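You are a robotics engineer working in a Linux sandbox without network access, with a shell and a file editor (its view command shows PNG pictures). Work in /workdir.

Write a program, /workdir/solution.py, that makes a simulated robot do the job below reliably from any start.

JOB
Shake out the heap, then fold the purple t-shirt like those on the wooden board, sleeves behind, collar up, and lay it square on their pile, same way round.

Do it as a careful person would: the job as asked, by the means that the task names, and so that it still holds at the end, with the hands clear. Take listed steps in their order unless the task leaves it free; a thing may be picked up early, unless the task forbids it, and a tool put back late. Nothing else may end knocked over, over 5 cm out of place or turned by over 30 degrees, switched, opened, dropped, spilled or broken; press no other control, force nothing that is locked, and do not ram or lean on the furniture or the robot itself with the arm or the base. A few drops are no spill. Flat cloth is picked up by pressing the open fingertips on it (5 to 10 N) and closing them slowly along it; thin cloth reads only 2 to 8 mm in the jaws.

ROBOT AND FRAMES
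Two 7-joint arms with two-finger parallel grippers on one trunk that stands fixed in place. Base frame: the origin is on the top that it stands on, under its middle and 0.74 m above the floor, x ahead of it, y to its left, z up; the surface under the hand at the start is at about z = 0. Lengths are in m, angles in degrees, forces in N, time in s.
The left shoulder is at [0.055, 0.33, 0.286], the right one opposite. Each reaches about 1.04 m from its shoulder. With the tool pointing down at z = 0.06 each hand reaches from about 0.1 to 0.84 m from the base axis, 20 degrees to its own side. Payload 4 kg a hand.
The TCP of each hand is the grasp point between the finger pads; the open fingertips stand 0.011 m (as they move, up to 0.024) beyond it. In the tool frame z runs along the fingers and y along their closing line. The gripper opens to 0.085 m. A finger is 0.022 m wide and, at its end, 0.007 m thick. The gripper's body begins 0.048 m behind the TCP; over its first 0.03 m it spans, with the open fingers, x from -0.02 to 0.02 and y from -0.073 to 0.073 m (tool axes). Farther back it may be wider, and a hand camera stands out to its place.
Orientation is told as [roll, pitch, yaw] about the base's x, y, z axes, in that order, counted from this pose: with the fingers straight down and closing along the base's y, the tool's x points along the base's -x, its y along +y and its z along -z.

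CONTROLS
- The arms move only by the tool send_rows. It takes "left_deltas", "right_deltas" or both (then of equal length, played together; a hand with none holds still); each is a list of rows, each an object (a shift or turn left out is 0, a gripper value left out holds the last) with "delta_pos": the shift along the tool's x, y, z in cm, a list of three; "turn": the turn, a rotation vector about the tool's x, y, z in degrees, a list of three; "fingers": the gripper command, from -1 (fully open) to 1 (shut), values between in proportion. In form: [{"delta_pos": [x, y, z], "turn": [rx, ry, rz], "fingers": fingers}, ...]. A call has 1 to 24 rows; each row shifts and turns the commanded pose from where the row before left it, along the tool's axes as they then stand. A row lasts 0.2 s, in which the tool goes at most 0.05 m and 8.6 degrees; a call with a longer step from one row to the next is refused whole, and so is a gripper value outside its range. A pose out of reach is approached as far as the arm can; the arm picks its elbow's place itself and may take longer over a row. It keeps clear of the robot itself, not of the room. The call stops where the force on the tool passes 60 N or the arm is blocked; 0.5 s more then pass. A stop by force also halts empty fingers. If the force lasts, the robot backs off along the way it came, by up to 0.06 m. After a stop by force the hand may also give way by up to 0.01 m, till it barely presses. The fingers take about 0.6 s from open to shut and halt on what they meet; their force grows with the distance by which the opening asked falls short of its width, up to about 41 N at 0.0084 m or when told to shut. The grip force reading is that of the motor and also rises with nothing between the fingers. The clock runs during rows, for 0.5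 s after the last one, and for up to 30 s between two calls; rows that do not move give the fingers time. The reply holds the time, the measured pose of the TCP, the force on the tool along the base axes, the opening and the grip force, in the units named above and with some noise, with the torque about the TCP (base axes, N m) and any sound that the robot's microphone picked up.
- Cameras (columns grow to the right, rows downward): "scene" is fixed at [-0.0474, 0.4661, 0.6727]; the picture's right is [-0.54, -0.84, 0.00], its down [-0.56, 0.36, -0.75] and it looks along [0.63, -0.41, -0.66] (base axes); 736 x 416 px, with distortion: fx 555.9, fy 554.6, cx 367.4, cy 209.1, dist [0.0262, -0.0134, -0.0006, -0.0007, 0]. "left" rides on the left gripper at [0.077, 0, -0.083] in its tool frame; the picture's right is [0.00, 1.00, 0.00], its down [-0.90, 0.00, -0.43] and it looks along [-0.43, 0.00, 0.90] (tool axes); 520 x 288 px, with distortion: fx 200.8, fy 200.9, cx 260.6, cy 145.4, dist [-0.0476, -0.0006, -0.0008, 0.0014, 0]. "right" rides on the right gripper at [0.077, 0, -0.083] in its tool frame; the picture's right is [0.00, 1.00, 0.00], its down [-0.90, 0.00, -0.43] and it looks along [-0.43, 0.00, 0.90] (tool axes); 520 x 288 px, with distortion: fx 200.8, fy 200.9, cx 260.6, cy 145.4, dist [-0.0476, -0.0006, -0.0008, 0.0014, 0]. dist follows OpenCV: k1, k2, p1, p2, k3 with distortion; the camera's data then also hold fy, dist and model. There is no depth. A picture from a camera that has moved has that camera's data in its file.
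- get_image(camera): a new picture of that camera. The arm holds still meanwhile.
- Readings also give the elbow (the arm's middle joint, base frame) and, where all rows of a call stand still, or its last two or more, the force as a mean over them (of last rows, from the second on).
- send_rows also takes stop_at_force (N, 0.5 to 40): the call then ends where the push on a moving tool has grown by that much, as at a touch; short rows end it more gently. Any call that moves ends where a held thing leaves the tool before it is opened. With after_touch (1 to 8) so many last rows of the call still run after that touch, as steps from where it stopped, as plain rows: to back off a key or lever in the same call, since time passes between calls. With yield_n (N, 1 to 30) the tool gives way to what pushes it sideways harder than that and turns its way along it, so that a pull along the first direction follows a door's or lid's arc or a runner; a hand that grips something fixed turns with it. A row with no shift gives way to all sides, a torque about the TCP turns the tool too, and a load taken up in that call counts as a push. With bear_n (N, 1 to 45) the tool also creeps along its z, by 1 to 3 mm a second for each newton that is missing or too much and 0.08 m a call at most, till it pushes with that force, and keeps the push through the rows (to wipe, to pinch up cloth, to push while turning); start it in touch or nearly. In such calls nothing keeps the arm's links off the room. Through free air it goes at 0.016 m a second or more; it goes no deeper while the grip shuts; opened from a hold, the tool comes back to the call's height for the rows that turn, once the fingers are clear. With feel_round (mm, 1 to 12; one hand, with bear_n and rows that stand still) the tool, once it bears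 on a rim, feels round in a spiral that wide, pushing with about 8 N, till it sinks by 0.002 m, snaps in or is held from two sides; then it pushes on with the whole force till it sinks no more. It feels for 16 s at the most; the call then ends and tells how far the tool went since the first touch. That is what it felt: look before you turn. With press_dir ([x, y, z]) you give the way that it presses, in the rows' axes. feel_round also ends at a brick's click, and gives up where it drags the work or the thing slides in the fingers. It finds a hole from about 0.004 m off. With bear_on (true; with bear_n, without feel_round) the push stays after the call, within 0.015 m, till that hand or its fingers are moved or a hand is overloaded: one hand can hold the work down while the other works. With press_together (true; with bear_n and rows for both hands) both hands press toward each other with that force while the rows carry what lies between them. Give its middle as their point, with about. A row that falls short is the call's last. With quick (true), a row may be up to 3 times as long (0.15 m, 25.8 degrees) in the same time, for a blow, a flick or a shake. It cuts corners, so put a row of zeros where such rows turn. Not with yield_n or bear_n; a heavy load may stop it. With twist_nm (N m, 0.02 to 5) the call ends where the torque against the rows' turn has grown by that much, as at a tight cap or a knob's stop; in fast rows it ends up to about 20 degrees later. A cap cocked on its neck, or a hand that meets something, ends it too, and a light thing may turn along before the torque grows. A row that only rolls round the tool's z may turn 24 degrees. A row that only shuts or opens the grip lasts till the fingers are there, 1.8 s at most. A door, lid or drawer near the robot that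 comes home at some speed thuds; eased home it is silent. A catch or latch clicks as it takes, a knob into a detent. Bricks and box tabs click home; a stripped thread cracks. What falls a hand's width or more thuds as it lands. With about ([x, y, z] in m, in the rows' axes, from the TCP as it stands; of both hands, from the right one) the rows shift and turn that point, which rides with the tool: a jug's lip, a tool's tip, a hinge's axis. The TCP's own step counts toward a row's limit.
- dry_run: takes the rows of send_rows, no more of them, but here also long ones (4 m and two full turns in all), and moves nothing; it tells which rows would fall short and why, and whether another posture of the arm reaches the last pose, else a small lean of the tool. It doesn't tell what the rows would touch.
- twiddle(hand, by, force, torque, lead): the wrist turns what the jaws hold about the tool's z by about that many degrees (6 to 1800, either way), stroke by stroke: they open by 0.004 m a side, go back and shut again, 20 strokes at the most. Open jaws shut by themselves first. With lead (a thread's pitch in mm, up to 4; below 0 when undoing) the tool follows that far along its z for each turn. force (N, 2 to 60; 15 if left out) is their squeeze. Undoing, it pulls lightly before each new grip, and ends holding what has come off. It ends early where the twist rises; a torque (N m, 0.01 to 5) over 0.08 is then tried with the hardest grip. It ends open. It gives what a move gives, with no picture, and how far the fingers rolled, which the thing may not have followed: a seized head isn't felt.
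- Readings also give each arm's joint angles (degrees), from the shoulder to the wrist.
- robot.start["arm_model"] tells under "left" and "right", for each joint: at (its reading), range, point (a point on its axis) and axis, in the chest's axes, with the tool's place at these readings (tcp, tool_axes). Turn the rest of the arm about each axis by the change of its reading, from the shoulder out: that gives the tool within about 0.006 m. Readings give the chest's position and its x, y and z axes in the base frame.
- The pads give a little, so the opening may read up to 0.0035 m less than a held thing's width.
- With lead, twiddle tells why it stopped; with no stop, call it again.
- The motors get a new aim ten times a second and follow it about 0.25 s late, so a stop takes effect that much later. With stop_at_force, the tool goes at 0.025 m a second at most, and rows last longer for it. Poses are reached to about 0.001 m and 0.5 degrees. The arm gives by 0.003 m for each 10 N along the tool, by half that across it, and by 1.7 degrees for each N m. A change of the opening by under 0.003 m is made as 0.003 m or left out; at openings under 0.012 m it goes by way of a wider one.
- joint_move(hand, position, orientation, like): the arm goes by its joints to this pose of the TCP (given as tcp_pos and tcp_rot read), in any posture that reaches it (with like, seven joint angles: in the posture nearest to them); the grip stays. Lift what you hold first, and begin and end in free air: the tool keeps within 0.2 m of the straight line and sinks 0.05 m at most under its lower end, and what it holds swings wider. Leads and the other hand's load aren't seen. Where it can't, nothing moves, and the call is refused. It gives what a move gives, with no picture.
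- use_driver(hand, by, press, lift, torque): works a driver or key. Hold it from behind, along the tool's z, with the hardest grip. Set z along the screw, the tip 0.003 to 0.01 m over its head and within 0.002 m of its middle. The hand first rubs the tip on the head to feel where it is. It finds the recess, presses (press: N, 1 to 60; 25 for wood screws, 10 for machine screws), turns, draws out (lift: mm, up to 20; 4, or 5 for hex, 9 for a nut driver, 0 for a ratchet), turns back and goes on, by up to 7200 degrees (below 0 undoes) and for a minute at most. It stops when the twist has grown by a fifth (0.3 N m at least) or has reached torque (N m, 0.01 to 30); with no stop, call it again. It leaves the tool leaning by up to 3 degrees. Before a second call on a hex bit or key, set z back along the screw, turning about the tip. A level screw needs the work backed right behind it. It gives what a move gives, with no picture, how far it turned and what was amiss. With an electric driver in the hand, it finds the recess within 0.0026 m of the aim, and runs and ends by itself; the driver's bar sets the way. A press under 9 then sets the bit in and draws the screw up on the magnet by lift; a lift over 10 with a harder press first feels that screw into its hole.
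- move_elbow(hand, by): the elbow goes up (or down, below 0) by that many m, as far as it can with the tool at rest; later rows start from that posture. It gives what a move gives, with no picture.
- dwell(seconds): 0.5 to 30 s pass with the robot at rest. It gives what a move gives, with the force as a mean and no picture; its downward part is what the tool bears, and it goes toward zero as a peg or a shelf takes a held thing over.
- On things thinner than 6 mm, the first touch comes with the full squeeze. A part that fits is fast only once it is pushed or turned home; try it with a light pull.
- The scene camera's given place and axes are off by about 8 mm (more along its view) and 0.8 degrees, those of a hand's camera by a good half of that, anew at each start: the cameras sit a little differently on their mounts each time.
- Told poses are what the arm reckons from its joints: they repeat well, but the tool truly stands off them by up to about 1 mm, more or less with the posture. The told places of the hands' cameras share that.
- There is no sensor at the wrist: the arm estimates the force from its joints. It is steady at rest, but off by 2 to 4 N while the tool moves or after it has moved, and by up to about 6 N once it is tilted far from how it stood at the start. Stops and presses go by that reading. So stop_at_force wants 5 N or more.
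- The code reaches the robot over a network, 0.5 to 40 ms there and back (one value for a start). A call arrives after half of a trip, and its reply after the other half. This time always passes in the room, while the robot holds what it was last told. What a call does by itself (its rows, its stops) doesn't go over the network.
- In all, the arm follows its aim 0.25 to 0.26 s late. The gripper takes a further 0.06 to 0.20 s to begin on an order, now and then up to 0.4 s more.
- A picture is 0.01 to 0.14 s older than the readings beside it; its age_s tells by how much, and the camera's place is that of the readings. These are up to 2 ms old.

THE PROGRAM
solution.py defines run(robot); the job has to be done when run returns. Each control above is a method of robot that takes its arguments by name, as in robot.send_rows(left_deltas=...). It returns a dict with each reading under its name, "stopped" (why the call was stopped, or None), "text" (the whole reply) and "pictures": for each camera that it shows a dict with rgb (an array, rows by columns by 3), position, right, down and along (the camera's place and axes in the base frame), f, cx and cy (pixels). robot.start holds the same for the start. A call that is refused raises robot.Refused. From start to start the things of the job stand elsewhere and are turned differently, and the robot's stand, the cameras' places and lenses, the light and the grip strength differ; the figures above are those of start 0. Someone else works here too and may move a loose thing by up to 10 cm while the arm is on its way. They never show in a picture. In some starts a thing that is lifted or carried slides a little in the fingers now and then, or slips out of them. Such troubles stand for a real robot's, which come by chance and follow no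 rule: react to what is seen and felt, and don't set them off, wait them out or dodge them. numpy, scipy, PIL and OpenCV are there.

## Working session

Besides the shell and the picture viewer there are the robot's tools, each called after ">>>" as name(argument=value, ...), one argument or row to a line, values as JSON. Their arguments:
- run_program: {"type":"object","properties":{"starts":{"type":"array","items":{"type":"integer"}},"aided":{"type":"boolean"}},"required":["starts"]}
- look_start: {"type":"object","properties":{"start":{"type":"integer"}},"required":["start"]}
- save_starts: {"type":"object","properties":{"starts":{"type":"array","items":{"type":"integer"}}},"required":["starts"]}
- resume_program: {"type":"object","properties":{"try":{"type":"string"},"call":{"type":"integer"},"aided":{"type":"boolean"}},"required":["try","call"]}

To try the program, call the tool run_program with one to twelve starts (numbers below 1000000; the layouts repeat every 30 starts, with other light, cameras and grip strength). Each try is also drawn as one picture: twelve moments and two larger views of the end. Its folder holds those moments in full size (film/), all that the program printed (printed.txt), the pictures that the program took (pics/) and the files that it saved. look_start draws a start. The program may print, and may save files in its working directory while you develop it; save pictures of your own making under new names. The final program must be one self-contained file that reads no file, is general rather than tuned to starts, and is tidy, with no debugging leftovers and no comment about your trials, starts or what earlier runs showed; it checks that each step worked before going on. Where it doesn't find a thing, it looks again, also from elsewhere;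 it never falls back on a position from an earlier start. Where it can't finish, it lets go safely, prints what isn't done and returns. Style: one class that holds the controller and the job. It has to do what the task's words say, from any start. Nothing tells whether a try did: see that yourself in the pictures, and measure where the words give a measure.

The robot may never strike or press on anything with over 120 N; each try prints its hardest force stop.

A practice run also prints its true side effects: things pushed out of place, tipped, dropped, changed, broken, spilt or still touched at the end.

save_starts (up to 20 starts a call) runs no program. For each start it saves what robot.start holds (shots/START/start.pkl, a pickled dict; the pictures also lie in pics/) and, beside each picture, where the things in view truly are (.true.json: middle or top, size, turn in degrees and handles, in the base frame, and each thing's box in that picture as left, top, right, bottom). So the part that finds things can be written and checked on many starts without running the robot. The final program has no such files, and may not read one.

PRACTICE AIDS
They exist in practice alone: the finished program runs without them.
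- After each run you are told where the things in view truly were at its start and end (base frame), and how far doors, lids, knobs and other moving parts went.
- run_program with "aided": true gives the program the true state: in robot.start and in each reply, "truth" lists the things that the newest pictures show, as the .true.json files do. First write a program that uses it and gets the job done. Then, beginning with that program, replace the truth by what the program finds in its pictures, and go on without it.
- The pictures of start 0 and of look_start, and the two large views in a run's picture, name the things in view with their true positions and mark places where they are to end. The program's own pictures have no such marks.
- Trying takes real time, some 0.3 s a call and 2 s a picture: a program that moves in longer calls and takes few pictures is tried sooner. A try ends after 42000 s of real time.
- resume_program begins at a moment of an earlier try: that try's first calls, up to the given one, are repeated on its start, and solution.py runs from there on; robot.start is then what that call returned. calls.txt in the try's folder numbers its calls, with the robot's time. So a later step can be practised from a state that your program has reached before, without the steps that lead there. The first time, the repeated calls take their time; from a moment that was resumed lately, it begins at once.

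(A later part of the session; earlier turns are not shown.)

```bash
cd /workdir && cat src/00_head.py src/20_move.py
```

```text
"""Shake out a t-shirt, fold it and lay it on the pile, with two arms that stand in a corner.

Places are in the table's frame: the base frame turned so that x points at the right wall and y at
the left wall. Lengths are in m, angles in degrees. A hand's pose is the place of its shut fingertips
and the rotation matrix of the tool.
"""
from collections import namedtuple
from contextlib import suppress

import cv2
import numpy as np
from scipy import linalg, ndimage
from scipy.spatial import KDTree
from scipy.spatial.transform import Rotation

HANDS = ("left", "right")
OTHER = {"left": "right", "right": "left"}
X, Y, UP = np.eye(3)
TOOL_AT_REST = np.diag([-1.0, 1.0, -1.0])
ROW_TIME, MAX_ROWS, FULL_OPENING, TIP = 0.2, 24, 0.085, 0.024
CAMERA_PLACE = np.array([0.077, 0.0, -0.083 - TIP])
CAMERA_ALONG, CAMERA_UP = np.array([-0.43, 0.0, 0.90]), np.array([0.90, 0.0, 0.43])
# Balls (place in the tool frame, radius) that cover the fingers, the gripper and its cameras.
HAND_BALLS = np.array([
    [0, 0, -0.005, 0.018], [0, 0.04, -0.055, 0.026], [0, -0.04, -0.055, 0.026],
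    [0, 0, -0.105, 0.042], [0.077, 0, -0.088, 0.024], [0.06, 0.025, -0.155, 0.026],
    [0.06, -0.025, -0.155, 0.026], [0, 0, -0.17, 0.04], [0, 0, -0.24, 0.04]])
# Capsules (two ends, radius) that cover the robot's camera mast.
MAST = np.array([[0, 0, 0, 0, 0, 0.06, 0.05], [0.03, 0.03, 0.1, -0.06, -0.06, 0.1, 0.035],
                 [0, 0, 0.1, -0.118, -0.118, 0.73, 0.025], [-0.118, -0.118, 0.73, -0.118, -0.118, 0.865, 0.025],
                 [-0.11, -0.052, 0.845, -0.066, -0.096, 0.85, 0.045]])
SHELF_DEPTH, SHELF_HEIGHT, PINBOARD_DEPTH = 0.20, 0.865, 0.015
MARGIN, FREE_KNOTS, JOINT_SPEED = 0.03, 12, 55.0
# Nearer than this to the ends of its joints' ranges, an arm swings its elbow by itself.
JOINT_ROOM = np.array([26, 16, 26, 16, 26, 16, 28])
CELL = 0.002
WOOD = np.array([1.26, 1.0, 0.68])
THINNEST, THICKEST, PILE_TOP = 0.0008, 0.02, 0.047
# The folded shirt's size; the open shirt's length, and how far below the collar its print is.
FOLDED_LENGTH, FOLDED_WIDTH, SHIRT_LENGTH, PRINT_DEPTH = 0.362, 0.284, 0.65, 0.255
# The last fold's way over the pile: the offset from its end (toward the collar, to the left, up),
# the turn and the slope of the held edge, and the two tolerances.
PILE_LAY = [((0.018, -0.04, 0.475), -3, -1.5, 0.008, 60), ((0.018, -0.145, 0.37), -6, -1.5, 0.003, 55),
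            ((0.018, -0.27, 0.245), -6, -1.5, 0.002, 55), ((0.009, -0.16, 0.18), -2.5, -1, 0.002, 45),
            ((0.004, -0.06, 0.1), 0, 0, 0.002, 30), ((0, 0, 0.02), 0, 0, 0.0015, 20)]
# The job is begun anew so many times at most, and not after this time.
ROUNDS, PATIENCE = 16, 1500
# For the hands that look: the camera's place, and the azimuth of the picture's top.
WHOLE_VIEW = {"left": (np.array([0.15, 0.32, 0.55]), -5), "right": (np.array([0.3, 0.08, 0.55]), 95)}
END_VIEW, HEM_VIEW = {"left": (np.array([0.14, 0.29, 0.45]), -5)}, {"left": (np.array([0.13, 0.15, 0.5]), 43)}
# The corners of the table's working space (up to the walls) and of its side with the pile.
WORK_SIDE, PILE_SIDE = ((-0.3, -0.2), (0.9, 0.9)), ((-0.45, -0.95), (0.35, -0.03))

# Where a hand's shut fingertips are to go and how the tool is to stand, with the tolerances of the
# place, of the closing line's azimuth (spin) and slope (tilt), and of the fingers' direction (lean).
# hang is the length of the cloth below the hand; the way to a free goal is the planner's choice.
# beyond is how far an edge that both hands hold straight reaches past this one.
Goal = namedtuple("Goal", "p R shift spin tilt lean hang free beyond",
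                  defaults=(0.001, 2.0, 1.0, 2.0, 0.0, False, 0.0))
# A thing seen from above: the places of its cells, its outline (anticlockwise, a point each CELL),
# which points of the outline are in plain sight, and the cells of paler colours and of dark creases.
Shape = namedtuple("Shape", "cells line plain marks creases")
# A folded shirt: its middle, the way to its collar, its length, its width and its outline.
Packet = namedtuple("Packet", "middle up length width line", defaults=(None,))


class Setback(Exception):
    """A step did not work; the job goes on from what is seen next."""


class Miss(Setback):
    """A step did not begin; nothing has changed, so it can be tried again."""


def unit(v):
    v = np.asarray(v, float)
    return v / np.maximum(np.linalg.norm(v, axis=-1, keepdims=True), 1e-12)


def toward(azimuth, elevation=0.0):
    a, e = np.radians([azimuth, elevation])
    return np.array([np.cos(a) * np.cos(e), np.sin(a) * np.cos(e), np.sin(e)])


def azimuth(v):
    return float(np.degrees(np.arctan2(v[1], v[0])))


def at(p, z):
    """The place over p at the height z."""
    return np.array([p[0], p[1], z], float)


def turn(vector):
    """The rotation matrices of rotation vectors in degrees."""
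    v = np.asarray(vector, float)
    return Rotation.from_rotvec(v.reshape(-1, 3), degrees=True).as_matrix().reshape(v.shape + (3,))


def turn_of(R):
    """The rotation vectors in degrees of rotation matrices."""
    w = np.stack([R[..., 2, 1] - R[..., 1, 2], R[..., 0, 2] - R[..., 2, 0],
                  R[..., 1, 0] - R[..., 0, 1]], -1) / 2
    cosine = (R[..., 0, 0] + R[..., 1, 1] + R[..., 2, 2] - 1) / 2
    return unit(w) * np.degrees(np.arctan2(np.linalg.norm(w, axis=-1), cosine))[..., None]


def frame(z, x):
    """The rotation with this z axis and its x axis as near to x as may be."""
    z = unit(z)
    x = unit(x - z * np.dot(x, z))
    return np.stack([x, np.cross(z, x), z], 1)


def down(camera_side, lean=0.0, lean_to=0.0):
    """The tool pointing down, its camera toward an azimuth, the fingers leant toward another."""
    return turn(lean * toward(lean_to - 90)) @ frame(-UP, toward(camera_side))


def looking(place, target, picture_up):
    """The pose that sets a hand's camera at a place and aims it at a target."""
    place = np.asarray(place, float)
    R = frame(target - place, picture_up) @ frame(CAMERA_ALONG, CAMERA_UP).T
    return place - R @ CAMERA_PLACE, R


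def tip_setback(opening):
    """How far the fingertips draw back along the tool as they open."""
    return 0.057 * (1 - np.sqrt(1 - ((opening / 2 - 0.0062) / 0.057) ** 2))


def below(values, limit):
    return np.maximum(limit - values, 0)


def crowding(gaps, comfort):
    """The fault of gaps: slight below the comfortable width, grave below the margin."""
    return below(gaps, MARGIN) / 0.007 + below(gaps, comfort) / 0.08


def project(picture, points):
    """The pixels of points; those that the camera cannot see land far outside the picture."""
    d = np.asarray(points, float) - picture["position"]
    depth = d @ picture["along"]
    x, y = (d @ picture[k] / np.maximum(depth, 1e-3) for k in ("right", "down"))
    k1, k2, p1, p2, k3 = picture["dist"]
    r2 = x * x + y * y
    gain = 1 + r2 * (k1 + r2 * (k2 + r2 * k3))
    u = picture["f"] * (x * gain + 2 * p1 * x * y + p2 * (r2 + 2 * x * x)) + picture["cx"]
    v = picture["fy"] * (y * gain + p1 * (r2 + 2 * y * y) + 2 * p2 * x * y) + picture["cy"]
    widest = 1.6 * (picture["cx"] ** 2 + picture["cy"] ** 2) / picture["f"] ** 2
    return np.where(((depth < 0.01) | (r2 > widest))[..., None], -1e4, np.stack([u, v], -1))


def rays(picture, pixels):
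    pixels = np.asarray(pixels, float)
    K = np.array([[picture["f"], 0, picture["cx"]], [0, picture["fy"], picture["cy"]], [0, 0, 1]])
    n = cv2.undistortPoints(pixels.reshape(-1, 1, 2), K, np.array(picture["dist"], float))
    n = n.reshape(pixels.shape)
    return unit(n[..., :1] * picture["right"] + n[..., 1:] * picture["down"] + picture["along"])


def on_level(picture, pixels, z):
    """Where the rays of pixels meet the level plane at the height z."""
    d = rays(picture, pixels)
    return picture["position"] + d * ((z - picture["position"][2]) / d[..., 2])[..., None]


def sample(picture, values, points):
    """Per-pixel values as seen at a 2D array of points; NaN outside the picture."""
    uv = project(picture, points).astype(np.float32)
    return cv2.remap(values.astype(np.float32), uv[..., 0], uv[..., 1], cv2.INTER_LINEAR,
                     borderValue=(np.nan,) * 4)


def purple(picture):
    r, g, b = cv2.split(cv2.GaussianBlur(picture["rgb"].astype(np.float32), (0, 0), 0.8) + 4)
    return (b > 1.1 * g) & (b > 0.885 * r) & (r > 1.04 * g) & (b > 22)


def pink(picture):
    r, g, b = cv2.split(cv2.GaussianBlur(picture["rgb"].astype(np.float32), (0, 0), 0.8) + 4)
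    return (r > 1.25 * g) & (b > 0.855 * g) & (b < 0.885 * r) & (g > 60)


def resampled(line, step):
    arc = np.r_[0, np.cumsum(np.linalg.norm(np.diff(line, axis=0), axis=1))]
    return np.stack([np.interp(np.arange(0, arc[-1], step), arc, column) for column in line.T], 1)


def subdivided(path, parts):
    """A path without its first point, each of its steps cut in parts."""
    return np.linspace(path[:-1], path[1:], parts + 1, axis=1)[:, 1:].reshape(-1, path.shape[1])


def later(tracks, count):
    """Tracks without their first knots."""
    return [{key: values[count:] for key, values in track.items()} for track in tracks]


def disc(radius):
    return cv2.getStructuringElement(cv2.MORPH_ELLIPSE, (2 * int(radius / CELL) + 1,) * 2)


def left_of(v):
    return np.cross(UP, v)


    # ---------------------------------------------------------------- motion

    def joints(self, hand):
        return np.array(self.reading[hand + "_joint angles"], float)

    def pose(self, hand):
        R = Rotation.from_euler("xyz", self.reading[hand + "_tcp_rot"], degrees=True).as_matrix()
        R = self.to_table @ R @ TOOL_AT_REST
        return self.to_table @ self.reading[hand + "_tcp_pos"] + TIP * R[:, 2], R

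    def holds(self, hand, least=THINNEST):
        return least < self.reading[hand + "_grip_width"] < THICKEST

    def send(self, rows, openings=None, **options):
        """Send one pose a row for each hand, with openings (one, or one a row). True if all ran."""
        for first in range(0, len(next(iter(rows.values()))), MAX_ROWS):
            deltas = {}
            for hand, poses in rows.items():
                deltas[hand + "_deltas"] = chunk = []
                for i, (p, R) in list(enumerate(poses))[first:first + MAX_ROWS]:
                    p0, R0 = self.aim[hand]
                    shift = p - p0 - TIP * (R - R0)[:, 2]
                    chunk.append({"delta_pos": (100 * R0.T @ shift).tolist(),
                                  "turn": turn_of(R0.T @ R).tolist()})
                    if openings and hand in openings:
                        opening = np.broadcast_to(openings[hand], len(poses))[i]
                        chunk[-1]["fingers"] = float(np.clip(1 - 2 * opening / FULL_OPENING, -1, 1))
                    self.aim[hand] = p, R
            try:
                self.reading = self.robot.send_rows(**deltas, **options)
            except self.robot.Refused as refusal:
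                self.reading = {**self.reading, "stopped": str(refusal)}
            if self.reading["stopped"] or "out of reach" in self.reading["text"]:
                self.aim.update({hand: self.pose(hand) for hand in rows})
                return False
        return True

    def check(self, all_ran):
        if not all_ran:
            raise Setback("a move was cut short: %s" % (self.reading["stopped"] or "out of reach"))
        if not all(self.holds(hand) for hand in self.holders):
            raise Setback("the shirt has slipped")

    def move(self, poses, speed=0.22, spin=40.0, ease=0.0, least=0.0, openings=None):
        """Take hands through poses in step; ease is the time to get up to speed, least each leg's."""
        knots = {h: [self.aim[h]] + list(path) for h, path in poses.items()}
        legs = {h: [(b[0] - a[0], turn_of(b[1] @ a[1].T)) for a, b in zip(path, path[1:])]
                for h, path in knots.items()}
        lasts = np.max([[max(np.linalg.norm(d) / speed, np.linalg.norm(w) / spin, 1e-4)
                         for d, w in path] for path in legs.values()], 0)
        lasts = np.maximum(lasts, least)
        times = np.r_[0, np.cumsum(lasts)]
        pace = np.convolve(np.ones(int(np.ceil(times[-1] / ROW_TIME))),
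                           np.ones(1 + int(round(ease / ROW_TIME))))
        rows = {h: [] for h in poses}
        for time in np.cumsum(pace) / pace.sum() * times[-1]:
            k = min(np.searchsorted(times, time) - 1, len(lasts) - 1)
            share = (time - times[k]) / lasts[k]
            for h in poses:
                (p, R), (d, w) = knots[h][k], legs[h][k]
                rows[h].append((p + d * share, turn(w * share) @ R))
        self.check(self.send(rows, openings, **({"quick": True} if speed > 0.225 or spin > 42 else {})))

    def play(self, stages=None, speed=0.35, spin=80.0, ease=0.2, openings=None):
        """Run the next stages of the route (or all), mending it where the arms have strayed."""
        Q, tracks, counts = self.route
        left = sum(counts[:stages])
        while left:
            now = np.hstack([self.joints(hand) for hand in HANDS])
            if self.rehearse(Q, tracks) > 0.9:
                Q, _, flaw = self.refine(Q, tracks, 3.0)
                if flaw > 1.15:
                    raise (Setback if self.holders else Miss)("the arms have strayed from their way")
            dense = np.vstack([now, subdivided(np.vstack([now, Q[:left]]), 2)])
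            poses = {hand: self.forward(hand, q)[:2] for hand, q in zip(HANDS, np.hsplit(dense, 2))}
            lasts = [np.abs(np.diff(dense, axis=0)).max(1) / JOINT_SPEED]
            for P, R in poses.values():
                lasts += [np.linalg.norm(np.diff(P, axis=0), axis=1) / speed,
                          np.linalg.norm(turn_of(R[1:] @ R[:-1].transpose(0, 2, 1)), axis=1) / spin]
            lasts = np.max(lasts, 0)
            calls = np.ceil(lasts.sum() / (MAX_ROWS * ROW_TIME - ease - 0.7))
            count = np.abs(lasts.cumsum()[1::2] - lasts.sum() / calls).argmin() + 1
            self.move({hand: list(zip(P, R))[1:2 * count + 1] for hand, (P, R) in poses.items()},
                      speed, spin, ease, lasts[:2 * count], openings)
            Q, tracks, left = Q[count:], later(tracks, count), left - count
        self.route = Q, tracks, counts[stages:]

    def skip(self):
        """Strike the next stage off the route, and give the posture at its end."""
        Q, tracks, (count, *counts) = self.route
        self.route = Q[count:], later(tracks, count), counts
        return Q[count - 1]

    def shake(self, times):
        """Run the next stage of the route quickly to and fro, and at last to its end."""
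        now = np.hstack([self.joints(hand) for hand in HANDS])
        path = now + (self.skip() - now) * np.array([0.5, 1, 0.5, 0] * times + [0.4, 0.8, 1])[:, None]
        self.check(self.send({hand: list(zip(*self.forward(hand, q)[:2]))
                              for hand, q in zip(HANDS, np.hsplit(path, 2))}, quick=True))

    def go(self, *stages, flips=(), **options):
        self.plan(stages, flips)
        self.play(**options)

    def keep(self, hand):
        """The goal of a hand that holds cloth about where it is."""
        return Goal(*self.aim[hand], 0.02, 30, 30, 30, self.aim[hand][0][2])

    def feel(self, hand, opening):
        """Lower the open fingertips till they touch, and give the place under the cloth there."""
        p, R = self.aim[hand]
        self.send({hand: [(at(p, z), R) for z in np.linspace(p[2], -0.005, 9)[1:]]}, stop_at_force=7)
        return self.pose(hand)[0] - R[:, 2] * tip_setback(opening) - 0.004 * UP

    def pinch(self, places, opening):
        """Press the open fingertips of hands down on places, and shut them slowly along the cloth."""
        widths = opening * np.array([1, 1, 1, 1, 1, 0.75, 0.5, 0.25, 0, 0, 0])
        rises = np.r_[0.018, 0.01, np.zeros(9)]
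        poses = {}
        for hand, place in places.items():
            R = self.aim[hand][1]
            R = frame(np.cross(R[:, 0], at(R[:, 1], 0)), np.cross(at(R[:, 1], 0), R[:, 2]))
            lowest = place + (0.001 + 0.009 * abs(R[2, 0])) * UP
            poses[hand] = [(lowest + rise * UP + R[:, 2] * tip_setback(w), R @ turn(0.7 * (i % 2) * UP))
                           for i, (rise, w) in enumerate(zip(rises, np.r_[opening, widths[:-1]]))]
        self.send(poses, {hand: widths for hand in places})

    def let_go(self, hands, opening=0.03):
        self.holders -= set(hands)
        self.send({hand: [(self.aim[hand][0] + 2e-4 * (i % 2) * UP, self.aim[hand][1]) for i in range(3)]
                   for hand in hands}, {hand: opening for hand in hands})

    def draw_back(self, hands, way=0 * UP):
        """Let go, slide the fingers out from under the cloth and lift them."""
        self.let_go(hands, 0.025)
        with suppress(Setback):
            self.move({hand: [(self.aim[hand][0] + way + rise * UP, self.aim[hand][1])
                              for rise in (0.005, 0.07)] for hand in hands}, 0.15)
```

```bash
cd /workdir && cat src/10_plan.py
```

```text
class ShirtFolder:
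    """The controller of both arms and the job."""

    def __init__(self, robot):
        self.robot = robot
        self.reading = robot.start
        self.random = np.random.default_rng(0)
        self.to_table, self.gains = np.eye(3), dict.fromkeys(HANDS, 1.0)
        self.mount_errors = {hand: self.mount_error(hand) for hand in HANDS}
        self.free = {hand: self.free_pixels(hand) for hand in HANDS}
        self.to_table, self.walls = self.find_corner()
        self.gains = {hand: self.white_balance(hand) for hand in HANDS}
        self.arms = {hand: self.arm_model(hand) for hand in HANDS}
        self.aim = {hand: self.pose(hand) for hand in HANDS}
        self.floor = 0.17
        self.route = None
        self.holders = set()
        self.sleeve_side = None
        self.deeper = 0.0
        self.complaints = []

    # ---------------------------------------------------------------- kinematics

    def arm_model(self, hand):
        start = self.robot.start
        model = start["arm_model"][hand]
        axes = np.array(start["chest axes"]) @ self.to_table.T
        origin = self.to_table @ start["chest position"]
        axis = unit(model["axis"] @ axes)
        tool = np.array(model["tool_axes"]) @ axes
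        return dict(at=np.array(model["at"]), range=np.array(model["range"]), axis=axis,
                    cross=np.array([np.cross(np.eye(3), a) for a in axis]),
                    point=model["point"] @ axes + origin, tool=frame(tool[2], tool[0]),
                    tip=model["tcp"] @ axes + origin + TIP * tool[2])

    def forward(self, hand, q):
        """For n postures: the fingertips, the tool's axes, the joints' points and the Jacobian."""
        arm, n = self.arms[hand], len(q)
        angle = np.radians(q - arm["at"])[:, :, None, None]
        K = arm["cross"]
        turns = np.eye(3) + np.sin(angle) * K + (1 - np.cos(angle)) * (K @ K)
        R, shift = np.tile(np.eye(3), (n, 1, 1)), np.zeros((n, 3))
        points, axes = np.empty((2, n, 7, 3))
        for i in range(7):
            points[:, i], axes[:, i] = R @ arm["point"][i] + shift, R @ arm["axis"][i]
            R = R @ turns[:, i]
            shift = points[:, i] - R @ arm["point"][i]
        tip = R @ arm["tip"] + shift
        return tip, R @ arm["tool"], points, np.dstack([np.cross(axes, tip[:, None] - points), axes])

    def follow(self, hand, q, p, R, turning, steps):
        """Postures near q that come close to poses; turning weighs the rotation against the place."""
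        limits = self.arms[hand]["range"]
        weight = np.repeat([1.0, turning], 3)
        for _ in range(steps):
            tip, tool, _, J = self.forward(hand, q)
            error = np.hstack([p - tip, np.radians(turn_of(R @ tool.transpose(0, 2, 1)))]) * weight
            J = J * weight
            gram = J.transpose(0, 2, 1) @ J + 2e-4 * np.eye(6)
            dq = np.degrees(J @ np.linalg.solve(gram, error[..., None]))[..., 0]
            q = q + dq * np.minimum(1, 30 / (np.abs(dq).max(1, keepdims=True) + 1e-9))
            q = np.clip(q, limits[:, 0] + 3, limits[:, 1] - 3)
        return q

    @staticmethod
    def ball_gaps(a, b):
        """The gap from each ball (place, radius) of a to the nearest one of b, in n scenes."""
        square = ((a[..., :3] ** 2).sum(-1)[:, :, None] + (b[..., :3] ** 2).sum(-1)[:, None]
                  - 2 * a[..., :3] @ b[..., :3].transpose(0, 2, 1))
        return (np.sqrt(np.abs(square)) - b[:, None, :, 3]).min(2) - a[..., 3]

    @staticmethod
    def post_gaps(balls):
        """The gaps of balls to the camera mast between the arms."""
        start, run = MAST[:, :3], MAST[:, 3:6] - MAST[:, :3]
        offset = balls[:, :, None, :3] - start
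        share = np.clip((offset * run).sum(-1) / (run * run).sum(-1), 0, 1)
        gaps = np.linalg.norm(offset - share[..., None] * run, axis=-1) - MAST[:, 6]
        return gaps.min(2) - balls[..., 3]

    def arm_terms(self, hand, q, track):
        """For n postures and their goals: weighted faults, the flaw (over 1: unfit), the balls that
        cover the arm, and the joint motion that only swings the elbow."""
        tip, tool, points, J = self.forward(hand, q)
        shoulder, elbow, wrist = points[:, 1], points[:, 3], points[:, 5]
        centres = [shoulder * [1, 1, k] for k in (0.2, 0.45, 0.72)]
        centres += [shoulder + (elbow - shoulder) * k for k in (0, 0.2, 0.4, 0.6, 0.8)]
        centres += [elbow + J[:, 3, 3:] * k for k in (-0.02, 0.02)]
        centres += [elbow + (wrist - elbow) * k for k in (0.25, 0.5, 0.75, 1)]
        gripper = tip[:, None] + (HAND_BALLS[:, :3] - TIP * UP) @ tool.transpose(0, 2, 1)
        radii = np.r_[[0.05] * 3, 0.06, [0.05] * 4, [0.06] * 2, [0.045] * 4, HAND_BALLS[:, 3]]
        balls = np.dstack([np.hstack([np.stack(centres, 1), gripper]), np.tile(radii, (len(q), 1))])
        x, y, z, r = np.moveaxis(balls[:, 4:], 2, 0)
        shelf = np.hypot(below(x, self.walls[0] - SHELF_DEPTH), below(z, SHELF_HEIGHT))
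        pinboard = PINBOARD_DEPTH * np.clip(z / 0.1 - 1, 0, 1)
        gaps = np.hstack([np.minimum(shelf, self.walls[0] - x - pinboard) - r, self.walls[1] - y - r,
                          self.post_gaps(balls[:, 4:]), np.delete(z - r, 10, 1) + 0.015,
                          self.ball_gaps(balls[:, 13:], balls[:, :7]) - 0.01])
        limits = self.arms[hand]["range"]
        ends = np.minimum(q - limits[:, 0], limits[:, 1] - q)
        swing = np.stack([(-1) ** i * np.linalg.det(np.delete(J, i, 1)) for i in range(7)], 1)
        sines, cosines = np.sin(np.radians(q)), np.cos(np.radians(q))
        faults = np.hstack([
            (tip - track["p"]) * track["p_weight"],
            ((tool - track["R"])[:, :, 1:] * track["R_weight"]).reshape(-1, 6),
            crowding(gaps, 0.07), below(ends, JOINT_ROOM) / 3 + below(ends, 40) / 25,
            q[:, 2:3] / 75 + (q[:, 2:3] / 105) ** 5, q[:, 4:5] / 75, below(q[:, 5:6], 25) / 30,
            below(z - r, track["floor"] - 0.04) / 0.01,
            below(-tool[:, 2, 2:], -0.1) * (track["hang"] > 0) / 0.08,
            below(np.hypot(sines[:, [1, 5, 1]], np.c_[cosines[:, [2, 4]], sines[:, 5]]), 0.65) / 0.06,
            below(q[:, 3:4], 38) / 4])
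        flaw = np.maximum(np.abs(faults[:, :9]).max(1) / 3.5,
                          below(np.minimum(gaps.min(1), ends.min(1) / 500), MARGIN) / (MARGIN - 0.006))
        return faults, flaw, balls, unit(swing)

    def pair_terms(self, left, right, tracks):
        """Weighted faults of the arms' balls against each other and the cloth, and the flaw."""
        gaps = self.ball_gaps(left[:, 4:], right[:, 4:])
        columns = np.hstack([self.ball_gaps(left[:, 8:], right[:, :4]),
                             self.ball_gaps(right[:, 8:], left[:, :4])])
        gaps = np.hstack([gaps, columns])
        hangs, beyond = ([track[key] for track in tracks] for key in ("hang", "beyond"))
        a = np.where(hangs[0] > 0, left[:, 14, :3], right[:, 14, :3])
        b = np.where(hangs[1] > 0, right[:, 14, :3], a)
        edge, hang = unit(b - a), np.maximum(*hangs)
        a, b = a - edge * beyond[0], b + edge * beyond[1]
        cloth = np.stack([a + (b - a) * across - UP * (0.1 + below(0.1, hang) * depth)
                          for across in (0, 0.25, 0.5, 0.75, 1) for depth in (0.05, 0.35, 0.7, 1)], 1)
        cloth = np.dstack([cloth[..., :2], np.maximum(cloth[..., 2], 0), cloth[..., 0] * 0 + 0.04])
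        brush = np.minimum(self.ball_gaps(cloth, np.hstack([left[:, :14], right[:, :14]])),
                           self.post_gaps(cloth))
        stretch = (np.linalg.norm(left[:, 14, :3] - right[:, 14, :3], axis=1, keepdims=True)
                   - np.linalg.norm(tracks[0]["p"] - tracks[1]["p"], axis=1, keepdims=True))
        square = np.stack([UP / 0.05 + 0 * edge] + [unit(arm[:, i, :3] - arm[:, j, :3]) / 0.2
                          for arm in (left, right) for i, j in ((15, 16), (14, 17))], 1)
        faults = np.hstack([crowding(gaps - 0.01, 0.11), below(brush, 0.02) * (hang > 0) / 0.015,
                            np.maximum(stretch / 0.002, -stretch / 0.015) * (np.minimum(*hangs) > 0),
                            (square @ edge[..., None])[..., 0] * (beyond[0] > 0)])
        return faults, below(gaps.min(1), MARGIN) / (MARGIN - 0.006)

    # ---------------------------------------------------------------- planning

    def tracks(self, stages):
        """Each hand's goals spread over knots, and the number of knots in each stage.

        A hand without a goal in a stage goes where it must to make room for the other; a hand that
        holds cloth takes the nearer of the two rolls that give its goal's closing line.
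        """
        lasts = {hand: Goal(*self.aim[hand], None) for hand in HANDS}
        knots, counts = {hand: [] for hand in HANDS}, []
        for stage in stages:
            count = max(FREE_KNOTS if goal.free else int(np.linalg.norm(goal.p - lasts[h].p) / 0.045) + 1
                        for h, goal in stage.items())
            counts.append(count)
            for hand in HANDS:
                last, goal = lasts[hand], stage.get(hand)
                if goal is None:
                    goal = last._replace(shift=1e3, spin=1e6, tilt=1e6, lean=1e6, hang=0.0, free=True, beyond=0.0)
                if goal.hang and goal.R[:, 0] @ last.R[:, 0] < 0:
                    goal = goal._replace(R=goal.R * [-1, -1, 1])
                before = goal if last.shift is None or goal.free else last
                ends = [np.r_[np.ones(3) * g.shift, np.radians([g.spin, g.spin, g.tilt] + [g.lean] * 3)]
                        for g in (before, goal)]
                rotation = Rotation.from_matrix(goal.R @ last.R.T).as_rotvec(degrees=True)
                for share in np.arange(1, count + 1) / count:
                    between = goal.free and (share < 1 or hand not in stage)
                    weight = (not between) / (ends[0] + (ends[1] - ends[0]) * share)
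                    height = self.aim[hand][0][2] + 0.04 * len(knots[hand])
                    knots[hand].append(dict(
                        p=last.p + (goal.p - last.p) * share, R=turn(rotation * share) @ last.R,
                        p_weight=weight[:3], R_weight=weight[3:].reshape(2, 3).T, hang=[goal.hang],
                        beyond=[goal.beyond],
                        floor=[min(self.floor, height) * between], free=[goal.free],
                        slack=[min(goal.spin, goal.lean, goal.tilt), goal.spin, goal.lean]))
                lasts[hand] = goal
        return [{key: np.array([knot[key] for knot in knots[hand]]) for key in knots[hand][0]}
                for hand in HANDS], counts

    def guesses(self, hand, track, counts, may_flip, n=48):
        """n rough joint paths along a track, and for each whether the tool is rolled half a turn."""
        rnd, q = self.random, np.tile(self.joints(hand), (n, 1))
        flip = np.where(may_flip & (rnd.random(n) < 0.5), -1, 1)
        roll = np.stack([flip, flip, np.ones(n)], 1)[:, None]
        noise = rnd.normal(0, 1, (n, 3)) * rnd.random((n, 1))
        path = []
        for end, count in zip(np.cumsum(counts), counts):
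            tilt, spin, lean = np.minimum(track["slack"][end - 1], 50)
            offset = turn(noise * [(tilt + lean) / 2, (tilt + lean) / 2, spin])
            if not track["p_weight"][end - 1].any():
                path += [q] * count
            elif track["free"][end - 1, 0]:
                seeds = q + rnd.normal(0, 1, (n, 7)) * rnd.uniform(0, 70, (n, 1))
                seeds[::2, [2, 4]] *= 0.25
                goal = self.follow(hand, seeds, track["p"][end - 1],
                                   offset @ track["R"][end - 1] * roll, 0.3, 16)
                bow = rnd.normal(0, 1, (n, 7)) * rnd.uniform(0, 20, (n, 1))
                path += [q + (goal - q) * s + bow * np.sin(np.pi * s)
                         for s in np.arange(1, count + 1) / count]
            else:
                for k in range(end - count, end):
                    q = self.follow(hand, q, track["p"][k], offset @ track["R"][k] * roll,
                                    0.3 / (1 + tilt / 8), 2)
                    path.append(q)
            q = path[-1]
        return np.stack(path, 1), roll

    def path_terms(self, Q, tracks):
        """For n paths (n, knots, 14): the faults and flaws at each knot, and the elbows' swings."""
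        n, count = Q.shape[:2]
        tracks = [{k: np.concatenate([v] * n) for k, v in track.items()} for track in tracks]
        q = Q.reshape(-1, 2, 7)
        faults, flaws, balls, swings = zip(*[self.arm_terms(hand, q[:, i], tracks[i])
                                             for i, hand in enumerate(HANDS)])
        pair, flaw = self.pair_terms(*balls, tracks)
        return (np.hstack([*faults, pair]).reshape(n, count, -1),
                np.max([*flaws, flaw], 0).reshape(n, count), np.stack(swings, 1).reshape(n, count, 2, 7))

    def refine(self, Q, tracks, slip=12.0):
        """Bend a path till it meets its goals, keeps clear, and needs no swing of the elbows.

        Rows only steer the tool, and the arm follows them with the least joint motion; so only a
        path without such swings is the one that the arm takes. Gives the path, its cost and flaw.
        """
        count, now = len(Q), np.hstack([self.joints(hand) for hand in HANDS])
        steps = np.eye(count) - np.eye(count, k=-1)
        smooth = steps.T @ steps / 14 ** 2 + np.diff(steps, axis=0).T @ np.diff(steps, axis=0) / 12 ** 2
        smooth = np.kron(smooth, np.diag(np.tile([1, 1, 1, 1, 0.8, 0.8, 0.5], 2)))
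        nudges = np.vstack([np.zeros(14), 0.02 * np.eye(14)])[:, None]
        knot, arm = np.arange(count)[:, None], np.arange(2)

        def measure(Q, faults, swings, slip):
            step = (steps @ (Q - now)).reshape(count, 2, 7)
            mean = (swings + np.vstack([swings[:1], swings[:-1]])) / 2
            drift, offset = (mean * step).sum(2), (Q - now).ravel()
            cost = (faults ** 2).sum() + (drift ** 2).sum() / slip ** 2 + offset @ smooth @ offset
            return cost, step, mean, drift

        for _ in range(40):
            slip = max(0.2, slip * 0.7)
            faults, _, swings = self.path_terms(Q + nudges, tracks)
            cost, step, mean, drift = measure(Q, faults[0], swings[0], slip)
            J = (faults[1:] - faults[0]).transpose(1, 0, 2) / 0.02
            bend = (swings[1:] - swings[0]) / 0.02
            D = np.zeros((count, 2, count, 2, 7))
            for lag, sign in ((1, -1), (0, 1)):
                there = np.maximum(knot[:, 0] - lag, 0)
                part = np.einsum("ajkai,kai->kaj", bend.reshape(2, 7, count, 2, 7)[:, :, there], step)
                D[knot, arm, there[:, None], arm] += part / 2 + sign * mean * (knot >= lag)[..., None]
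            D = D.reshape(2 * count, -1) / slip
            H = smooth + D.T @ D + linalg.block_diag(*(J @ J.transpose(0, 2, 1)))
            g = (smooth @ (Q - now).ravel() + D.T @ drift.ravel() / slip
                 + (J @ faults[0][..., None]).ravel())
            bands = np.array([np.pad(np.diagonal(H, -k), (0, k)) for k in range(min(42, len(H)))])
            trials = []
            for damping in (0.002, 0.02, 0.2, 2, 20):
                damped = np.vstack([bands[0] + damping, bands[1:]])
                trials.append(Q - linalg.solveh_banded(damped, g, lower=True).reshape(Q.shape))
            faults, flaws, swings = self.path_terms(np.array(trials), tracks)
            results = [measure(t, f, s, slip) for t, f, s in zip(trials, faults, swings)]
            best = int(np.argmin([result[0] for result in results]))
            Q, gain = trials[best], 1 - results[best][0] / cost
            if slip == 0.2 and gain < 0.012:
                break
        return Q, results[best][0], self.rehearse(Q, tracks)

    def rehearse(self, Q, tracks):
        """The worst flaw on the paths that the arms take if their tools follow Q."""
        taken = []
        for hand, path in zip(HANDS, np.hsplit(Q, 2)):
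            q = self.joints(hand)[None]
            poses = self.forward(hand, subdivided(np.vstack([q, path]), 3))
            taken.append([q := self.follow(hand, q, p, R, 0.3, 2) for p, R in zip(*poses[:2])])
        taken = np.dstack(taken)[:, 0]
        tracks = [{key: np.repeat(values, 3, 0) for key, values in track.items()} for track in tracks]
        for track in tracks:
            for key in ("p_weight", "R_weight"):
                track[key][np.arange(len(taken)) % 3 < 2] = 0
        return max(self.path_terms(taken[None], tracks)[1][0, 2:].max(), np.abs(taken[2::3] - Q).max() / 12)

    def plan(self, stages, flips=(), attempts=8):
        """Set the route: a joint path of both arms through stages (goals for one hand or both).

        The hands among flips may stand rolled by half a turn against their goals.
        """
        tracks, counts = self.tracks(stages)
        choices = []
        for hand, track in zip(HANDS, tracks):
            Q, roll = self.guesses(hand, track, counts, hand in flips)
            many = {k: np.concatenate([v] * len(Q)) for k, v in track.items()}
            many["R"] = (track["R"] * roll[:, None]).reshape(-1, 3, 3)
            faults, _, balls, _ = self.arm_terms(hand, Q.reshape(-1, 7), many)
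            faults, balls = faults.reshape(len(Q), -1), balls.reshape(len(Q), len(Q[0]), -1, 4)
            moves = np.diff(Q, axis=1, prepend=np.tile(self.joints(hand), (len(Q), 1, 1)))
            cost = 4 * np.log1p(faults ** 2 / 4).sum(1) + (moves ** 2).sum((1, 2)) / 14 ** 2
            choices.append([(cost[i], Q[i], {**track, "R": track["R"] * roll[i]}, balls[i])
                            for i in np.argsort(cost)[:attempts]])
        pairs = [(a, b) for a in choices[0] for b in choices[1]]
        costs = [a[0] + b[0] + 4 * np.log1p(self.pair_terms(a[3], b[3], tracks)[0] ** 2 / 4).sum()
                 for a, b in pairs]
        costs, results = np.reshape(costs, (attempts, attempts)), []
        while len(results) < attempts:
            i, j = np.unravel_index(costs.argmin(), costs.shape)
            a, b = choices[0][i], choices[1][j]
            Q, cost, flaw = self.refine(np.hstack([a[1], b[1]]), [a[2], b[2]])
            twisted = np.clip(np.abs(Q[-1, [2, 9]]).max() / 150, 0.6, 0.9)
            results.append((max(flaw, twisted), cost, Q, [a[2], b[2]]))
            costs[i] *= 2
            costs[:, j] *= 2
            flaw, cost, Q, tracks = min(results, key=lambda result: result[:2])
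            if flaw < 0.6 + 0.04 * len(results):
                break
        if flaw > 1:
            raise Miss("there is no room for a move")
        self.route = Q, tracks, counts
```

```bash
cd /workdir && cat src/30_see.py src/90_run.py dev/j.py dev/b.sh dev/e22.py dev/e15.py dev/ed.py
```

```text
    # ---------------------------------------------------------------- vision

    def mount_error(self, hand):
        """How far a hand's camera sits off its told place, from where it sees the open fingers."""
        picture, (tip, R) = self.robot.start["pictures"][hand], self.pose(hand)
        shade = np.log(cv2.GaussianBlur(picture["rgb"].max(2).astype(np.float32), (0, 0), 1) + 10)

        def rim(grown):
            half, end = 0.011 + grown, -0.013 + grown
            points = [(x, 0.0436, z) for x in (-half, half) for z in np.linspace(-0.046, -0.017, 8)]
            points += [(x, 0.0436, end) for x in np.linspace(-0.006, 0.006, 8)]
            points += [(0.011, y, end) for y in np.linspace(0.0445, 0.049, 4)]
            return tip + np.vstack([points, np.multiply(points, [1, -1, 1])]) @ R.T

        axes, error = np.array([picture[k] for k in ("right", "down", "along")]), np.zeros(3)
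        for step, n in ((0.002, 9), (0.0004, 5)):
            trials = error + step * np.mgrid[-n:n + 1, -n:n + 1, -n:n + 1].reshape(3, -1).T
            outside, inside = (sample(picture, shade, rim(grown) - (trials @ axes)[:, None])
                               for grown in (0.0012, -0.0012))
            error = trials[np.nansum(np.clip(outside - inside, -0.3, 0.3), 1).argmax()]
        return error

    def free_pixels(self, hand):
        """The pixels of a hand's camera that the open fingers do not cover."""
        picture, (tip, R) = self.picture(hand, self.robot.start), self.pose(hand)
        ways = rays(picture, np.dstack(np.indices(picture["rgb"].shape[:2])[::-1])) @ R
        origin, free = (picture["position"] - tip) @ R, True
        for x in np.linspace(-0.012, 0.02, 9):
            _, y, z = np.moveaxis(origin + ways * (x - origin[0]) / np.minimum(ways[..., :1], -1e-3), 2, 0)
            finger = (z < -0.011 - 5 * below(0.012, x)) & (abs(y) > 0.041) & (abs(y) < 0.049 - 0.3 * z)
            free &= ~finger & (z > -0.07)
        return free

    def picture(self, hand, reply=None):
        """A picture of a hand's camera, with the camera's true place and its axes in the table's frame."""
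        picture = (reply or self.robot.get_image(camera=hand))["pictures"][hand]
        axes = {k: self.to_table @ picture[k] for k in ("right", "down", "along")}
        position = self.to_table @ picture["position"] + self.mount_errors[hand] @ list(axes.values())
        return {**picture, **axes, "position": position, "hand": hand, "rgb": picture["rgb"] * self.gains[hand]}

    def find_corner(self):
        """The table's frame and the walls, from where the wood's colour ends in two lines."""
        pictures = [self.picture(hand, self.robot.start) for hand in HANDS]
        warmth = []
        for picture in pictures:
            rgb = cv2.GaussianBlur(picture["rgb"].astype(np.float32), (0, 0), 1) + 2
            hidden = ndimage.binary_dilation(purple(picture) | (rgb.max(2) < 55), iterations=4)
            warmth.append(np.where(hidden, np.nan, np.log(rgb[..., 0] / rgb[..., 2])))
        across, along = np.arange(0.25, 0.9, 0.002), np.arange(-0.35, 0.9, 0.006)
        found = []
        for angle in np.arange(33.0, 58.0):
            axes, edges = turn(angle * UP), []
            for normal, side in (axes[:2], axes[1::-1]):
                points = across[:, None, None] * normal + along[:, None] * side
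                maps = [sample(p, w, points) for p, w in zip(pictures, warmth)]
                drop = sum(np.clip(np.nan_to_num(m[:-6] - m[6:]), -0.15, 0.15).sum(1) for m in maps)
                edges.append((drop.max(), across[3 + drop.argmax()]))
            found.append((edges[0][0] + edges[1][0], angle, edges[0][1], edges[1][1]))
        _, angle, *walls = max(found)
        return turn(angle * UP), np.array(walls)

    def white_balance(self, hand):
        """The gains that take a camera's colour cast away, from how it sees the table's wood."""
        picture = self.picture(hand, self.robot.start)
        x, y = np.meshgrid(*(np.linspace(0, wall - 0.02, 80) for wall in self.walls))
        bare = self.free[hand] & ~ndimage.binary_dilation(purple(picture), iterations=4)
        wood = sample(picture, np.where(bare[..., None], picture["rgb"] + 1.0, np.nan), np.dstack([x, y, 0 * x]))
        return np.nan_to_num(WOOD / np.nanmedian(wood / wood[..., 1:2], (0, 1)), nan=1.0).clip(0.75, 1.3)

    def shape(self, pictures, colour=purple, z=0.003, area=WORK_SIDE, slope=(0, 0)):
        """The largest patch of a colour within an area, or None. It is seen as lying in the plane that has
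        the height z at the origin and this slope. Where pictures overlap, the nearer camera counts."""
        low, high = area[0], np.minimum(area[1], self.walls)
        x, y = np.meshgrid(np.arange(low[0], high[0], CELL), np.arange(low[1], high[1], CELL))
        places = np.dstack([x, y, z + slope[0] * x + slope[1] * y])
        layers = [np.dstack([colour(p), p["rgb"][..., 1], self.free[p["hand"]]]) for p in pictures]
        votes, green, voters = np.moveaxis(sum(
            np.nan_to_num(sample(p, values * values[..., 2:], places))
            / np.linalg.norm(places - p["position"], axis=2, keepdims=True) ** 8
            for p, values in zip(pictures, layers)), 2, 0)
        coloured, green = ndimage.gaussian_filter(votes / (voters + 1e-6), 1) > 0.5, green / (voters + 1e-6)
        labels, count = ndimage.label(cv2.morphologyEx(coloured.astype(np.uint8), cv2.MORPH_CLOSE, disc(0.008)))
        sizes = np.bincount(labels.ravel())[1:]
        if count == 0 or sizes.max() * CELL ** 2 < 0.002:
            return None
        mask = ndimage.binary_fill_holes(labels == sizes.argmax() + 1)
        cells = max(cv2.findContours(mask.astype(np.uint8), cv2.RETR_EXTERNAL, cv2.CHAIN_APPROX_NONE)[0],
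                    key=len)[::-1, 0]
        line = ndimage.gaussian_filter1d(places[cells[:, 1], cells[:, 0]], 1.5, axis=0, mode="wrap")
        line = resampled(np.vstack([line, line[:1]]), CELL)
        hidden = ndimage.binary_dilation(voters == 0, iterations=3, border_value=1)
        i, j = np.round((line[:, :2] - low) / CELL).astype(int).T
        pale = ~coloured & ~hidden & (green > np.median(green[mask]))
        dark = cv2.morphologyEx(np.log(ndimage.gaussian_filter(green, 1.1) + 5), cv2.MORPH_BLACKHAT, disc(0.01))
        inside = ndimage.binary_erosion(mask, iterations=10)
        bare = inside & ~ndimage.binary_dilation(pale & inside, iterations=8)
        return Shape(places[mask], line, ~hidden[j, i], places[pale & inside], places[bare & (dark > 0.14)])

    def seen_close(self, hand, place, shape):
        """A place on the shirt, set right by what the hand sees of the outline from just above it."""
        close = self.shape([self.picture(hand)], z=shape.line[0, 2], area=(place[:2] - 0.15, place[:2] + 0.15))
        near = close and close.line[close.plain & (np.linalg.norm(close.line - place, axis=1) < 0.07)]
        if close and len(near) > 15:
            shifts = 0.0015 * np.mgrid[-13:14, -13:14, 0:1].reshape(3, -1).T
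            gaps = np.minimum(KDTree(shape.line).query(near - shifts[:, None])[0], 0.01).mean(1)
            best = (gaps + 0.04 * np.linalg.norm(shifts, axis=1)).argmin()
            if gaps[best] < 0.007:
                return place + shifts[best]
        raise Miss("the shirt is not where it was seen")

    @staticmethod
    def bends(shape, reach):
        """At each point of an outline: how far it turns within reach, and the way out of the shape."""
        n = int(reach / CELL)
        before = unit(shape.line - np.roll(shape.line, n, 0))
        after = unit(np.roll(shape.line, -n, 0) - shape.line)
        angle = np.degrees(np.arctan2(np.cross(before, after)[:, 2], (before * after).sum(1)))
        return angle, -left_of(unit(before + after))

    def find_hem(self, shape):
        """The corners, each with its way out, of a near straight edge toward the robot that is as
        long as the hem; or None."""
        angle, outward = self.bends(shape, 0.04)
        a, b = ((shape.line @ toward(way) + angle / 4000).argmax() for way in (183, 272))
        edge = np.roll(shape.line, -a, 0)[:(b - a) % len(angle) + 1] - shape.line[a]
        plain = ndimage.minimum_filter1d(shape.plain, 41, mode="wrap")
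        if (0.39 < np.linalg.norm(edge[-1]) < 0.51 and np.abs(edge @ left_of(unit(edge[-1]))).max() < 0.065
                and all(35 < angle[i] < 130 and plain[i] for i in (a, b))):
            return [(shape.line[i], outward[i]) for i in (a, b)]
        return None

    @staticmethod
    def edge(shape, p, way):
        """Where a line from p leaves a shape for good."""
        spokes = shape.line - p
        near = np.abs(spokes @ left_of(way)) < 0.012
        if not near.any():
            raise Setback("the shirt does not lie as it was laid")
        return p + way * (spokes[near] @ way).max()

    @staticmethod
    def reaches(line, packet):
        """How far an outline reaches toward each side of a packet: in strips along that side, and in all."""
        ways = [toward(azimuth(packet.up) + angle) for angle in (0, 180, 90, 270)]
        strips = [(offset, 0.012) for offset in np.linspace(-0.11, 0.11, 12)] + [(0, np.inf)]
        spokes = line - packet.middle
        return np.array([[np.max(spokes @ way, where=abs(spokes @ left_of(way) - offset) < half, initial=0)
                          for offset, half in strips] for way in ways])

    @staticmethod
    def find_print(shape, up):
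        """The middle of the print across the shirt's chest and its way up (near to up), or None."""
        if len(shape.marks) * CELL ** 2 < 0.0025:
            return None
        across = np.linalg.eigh(np.cov(shape.marks.T))[1][:, -1]
        return at(shape.marks.mean(0), 0), left_of(across) * np.sign(left_of(across) @ up)

    def find_tip(self, shape, way=None):
        """The end that sticks out most (or farthest one way), and its way out."""
        angle, outward = self.bends(shape, 0.05)
        spokes = shape.line - shape.cells.mean(0)
        score = angle / 4000 + (np.linalg.norm(spokes, axis=1) if way is None else spokes @ way)
        i = np.where(shape.plain & (shape.line[:, :2] < self.walls - 0.05).all(1), score, -9).argmax()
        return shape.line[i], outward[i]

    @staticmethod
    def measure_packet(shape):
        """The rectangle round a folded shirt; the collar is at the end whose corners are cut off."""
        line = shape.line
        axes = [toward(a) for a in np.arange(0, 180, 0.25)]
        up = min(axes, key=lambda u: np.ptp(line @ u) * np.ptp(line @ left_of(u)) * (1 + 0.01 * np.ptp(line @ left_of(u))))
        along, across = line @ up, line @ left_of(up)
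        middle = up * (along.max() + along.min()) / 2 + left_of(up) * (across.max() + across.min()) / 2
        if (shape.cells.mean(0) - middle - 0.002 * X) @ up > 0:
            up = -up
        return Packet(at(middle, PILE_TOP), up, np.ptp(along), np.ptp(across), line)



def run(robot):
    ShirtFolder(robot).work()
class Job(Dev):
    def snap(s):
        if not FAKE: s.robot.get_image(camera='scene')
    def shake(s,*a,**k):
        super().shake(*a,**k); s.snap()
    def take(s,spots,*a,**k):
        print('TAKE',{h:(p.round(3).tolist(),round(r)) for h,(p,r) in spots.items()}); super().take(spots,*a,**k)
    def seen_close(s,h,p,sh):
        r=super().seen_close(h,p,sh); print('CLOSE',h,(r-p)[:2]); return r
    def plan(s,*a,**k):
        super().plan(*a,**k)
        if _os.environ.get('V'):
            for i in np.cumsum(s.route[2])-1: print('     ',s.route[0][i].round().astype(int))
    def play(s,*a,**k):
        super().play(*a,**k)
        if not FAKE and s.holders:
            if s.aim['left'][0][1]<-.1: s.picture('left'); s.picture('right')
            elif k.get('ease'): s.snap()
    def judge(s,faults,c):
        print('HALF' if 'half' in c else 'FINAL',np.round(faults,2)); super().judge(np.array(faults)*s.lee(c),c)
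    def lee(s,c): return 1
    def fetch(s,*a): print('STEP fetch'); return super().fetch(*a)
    def feel(s,*a):
        r=super().feel(*a); print('FELT',r); return r
    def find_print(s,sh,up):
        r=super().find_print(sh,up)
        if r: print('PRINT',r[0],round(azimuth(r[1]),1),'area %.4f'%(len(sh.marks)*CELL**2),np.sqrt(np.abs(np.linalg.eigvalsh(np.cov(sh.marks.T))))[1:].round(4))
        return r
    def find_pile(s):
        r=super().find_pile(); print('PILE',r.middle,azimuth(r.up),r.length,r.width); return r
    def hang_by_tip(s): print('STEP tip'); return super().hang_by_tip()
    def spread_by_end(s,w,*a): print('STEP diag' if w[1]>0 else 'STEP ab'); return super().spread_by_end(w,*a)
    def lay_by_hem(s): print('STEP hem'); return super().lay_by_hem()
    def fold_in_half(s): print('STEP turn'); return super().fold_in_half()
    def fold_onto_pile(s,*a): print('STEP carry'); return super().fold_onto_pile(*a)
    def inspect(s,*a): print('STEP look'); return super().inspect(*a)
    def pat(s,*a): print('STEP pat'); return super().pat(*a)
    def change_ends(s): print('STEP ends'); return super().change_ends()
    def put_down(s,*a): print('STEP down'); return super().put_down(*a)
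if FAKE:
    class Job(Job):
        def holds(s,h,l=0): return True
        def picture(s,h,reply=None): return super().picture(h,reply) if reply else None
        def shape(s,*a,**k): return Shape((s.to_table@s.robot.truth[0]['centre'])[None],None,np.ones(3),None,None)
        def seen_close(s,h,p,sh): return p
        def find_tip(s,sh,way=None):
            if way is None or not s.holders: return s.to_table@s.robot.truth[0]['own_corners'][2],toward(-10)
            return (V(.2,.31,0),toward(165)) if way[1]>0 else (V(.19,min(s.walls[1]-.27,.33),0),toward(175))
        def find_hem(s,sh):
            s.hems=getattr(s,'hems',0)+1
            if s.hems<=int(_os.environ.get('NOHEM',0)): return None
            return [(at(g.p,0)+.012*k*toward(225),toward(228-45*k)) for k,g in zip((1,-1),s.spread(.195+np.clip(0.7*(s.walls.sum()-.98),0,.04),.46,0).values())]
        def find_print(s,sh,up): return None if s.aim['right'][0][2]>.08 and s.aim['right'][0][0]>.3 and not getattr(s,'laid',0) else (s.lane(s.walls[0]-.13,0),X)
        def lay_by_hem(s): super().lay_by_hem(); s.laid=1
        def edge(s,sh,p,w): return p+.235*w
        def measure_half(s,l): return Packet(s.lane(max(s.walls[0]-.43,.085)+.15,0),X,.36,FOLDED_WIDTH)
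        def inspect(s,pile):
            print('STEP look'); s.look_behind(pile.middle); s.look(WHOLE_VIEW); s.look_behind(s.behind()); f=s.find_tip
            s.find_tip=lambda *a:(pile.middle-.18*pile.up+.14*left_of(pile.up),toward(135)); s.holds=lambda h,l=0:h=='left'; s.feel=lambda h,o:s.aim[h][0]-.03*UP
            s.fetch(1); s.find_tip=f; s.holds=lambda h,l=0:True; s.sleeve_side=None; s.change_ends()
        def measure_packet(s,sh):
            L=layout(s.robot); pc,pa=pile_of(L) if L in _PILES else (V(-.05,s.walls[1]-.96,.047),(L*7)%35-15)
            return Packet(pc,toward(pa),.35,.28)


#!/bin/bash
# b.sh            -> final solution ; b.sh dev/eN.py -> dev build
cd /workdir
if [ $# -eq 0 ]; then cat src/*.py > solution.py; else cat src/[0-8]*.py dev/dbg.py "$@" > solution.py; fi
python3 -c "import ast;ast.parse(open('solution.py').read())"


class Job(Job):
    halves=0; finals=0
    def lee(s,c):
        L=layout(s.robot)
        if 'half' in c:
            s.halves+=1
            if s.halves==1 and L in (1,13,7,16):
                if L in (1,13): s.sleeve_side=toward(60)
                return 999
            return .6
        s.finals+=1
        return 999 if s.finals==1 and L not in (1,13,7,16) else 0
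    def hang_by_tip(s):
        if s.reading['time_s']>600: raise TimeoutError
        super().hang_by_tip()
    def pat(s,p):
        if not FAKE:
            print('STEP pre'); s.look_behind(p.middle)
        super().pat(p)
def exp(robot):
    try: Job(robot).work()
    except TimeoutError: print('Not done: time')


ROUNDS=1
def exp(robot):
    Job(robot).work()
def sub(f,a,b,n=1):
    s=open(f).read(); assert a in s,(f,a); open(f,'w').write(s.replace(a,b,n))
def cut(f,start,end,new):
    s=open(f).read(); i=s.index(start); j=s.index(end,i) if end else len(s); open(f,'w').write(s[:i]+new+s[j:])
H,P,M,S,J,D='src/00_head.py','src/10_plan.py','src/20_move.py','src/30_see.py','src/40_job.py','dev/j.py'
```

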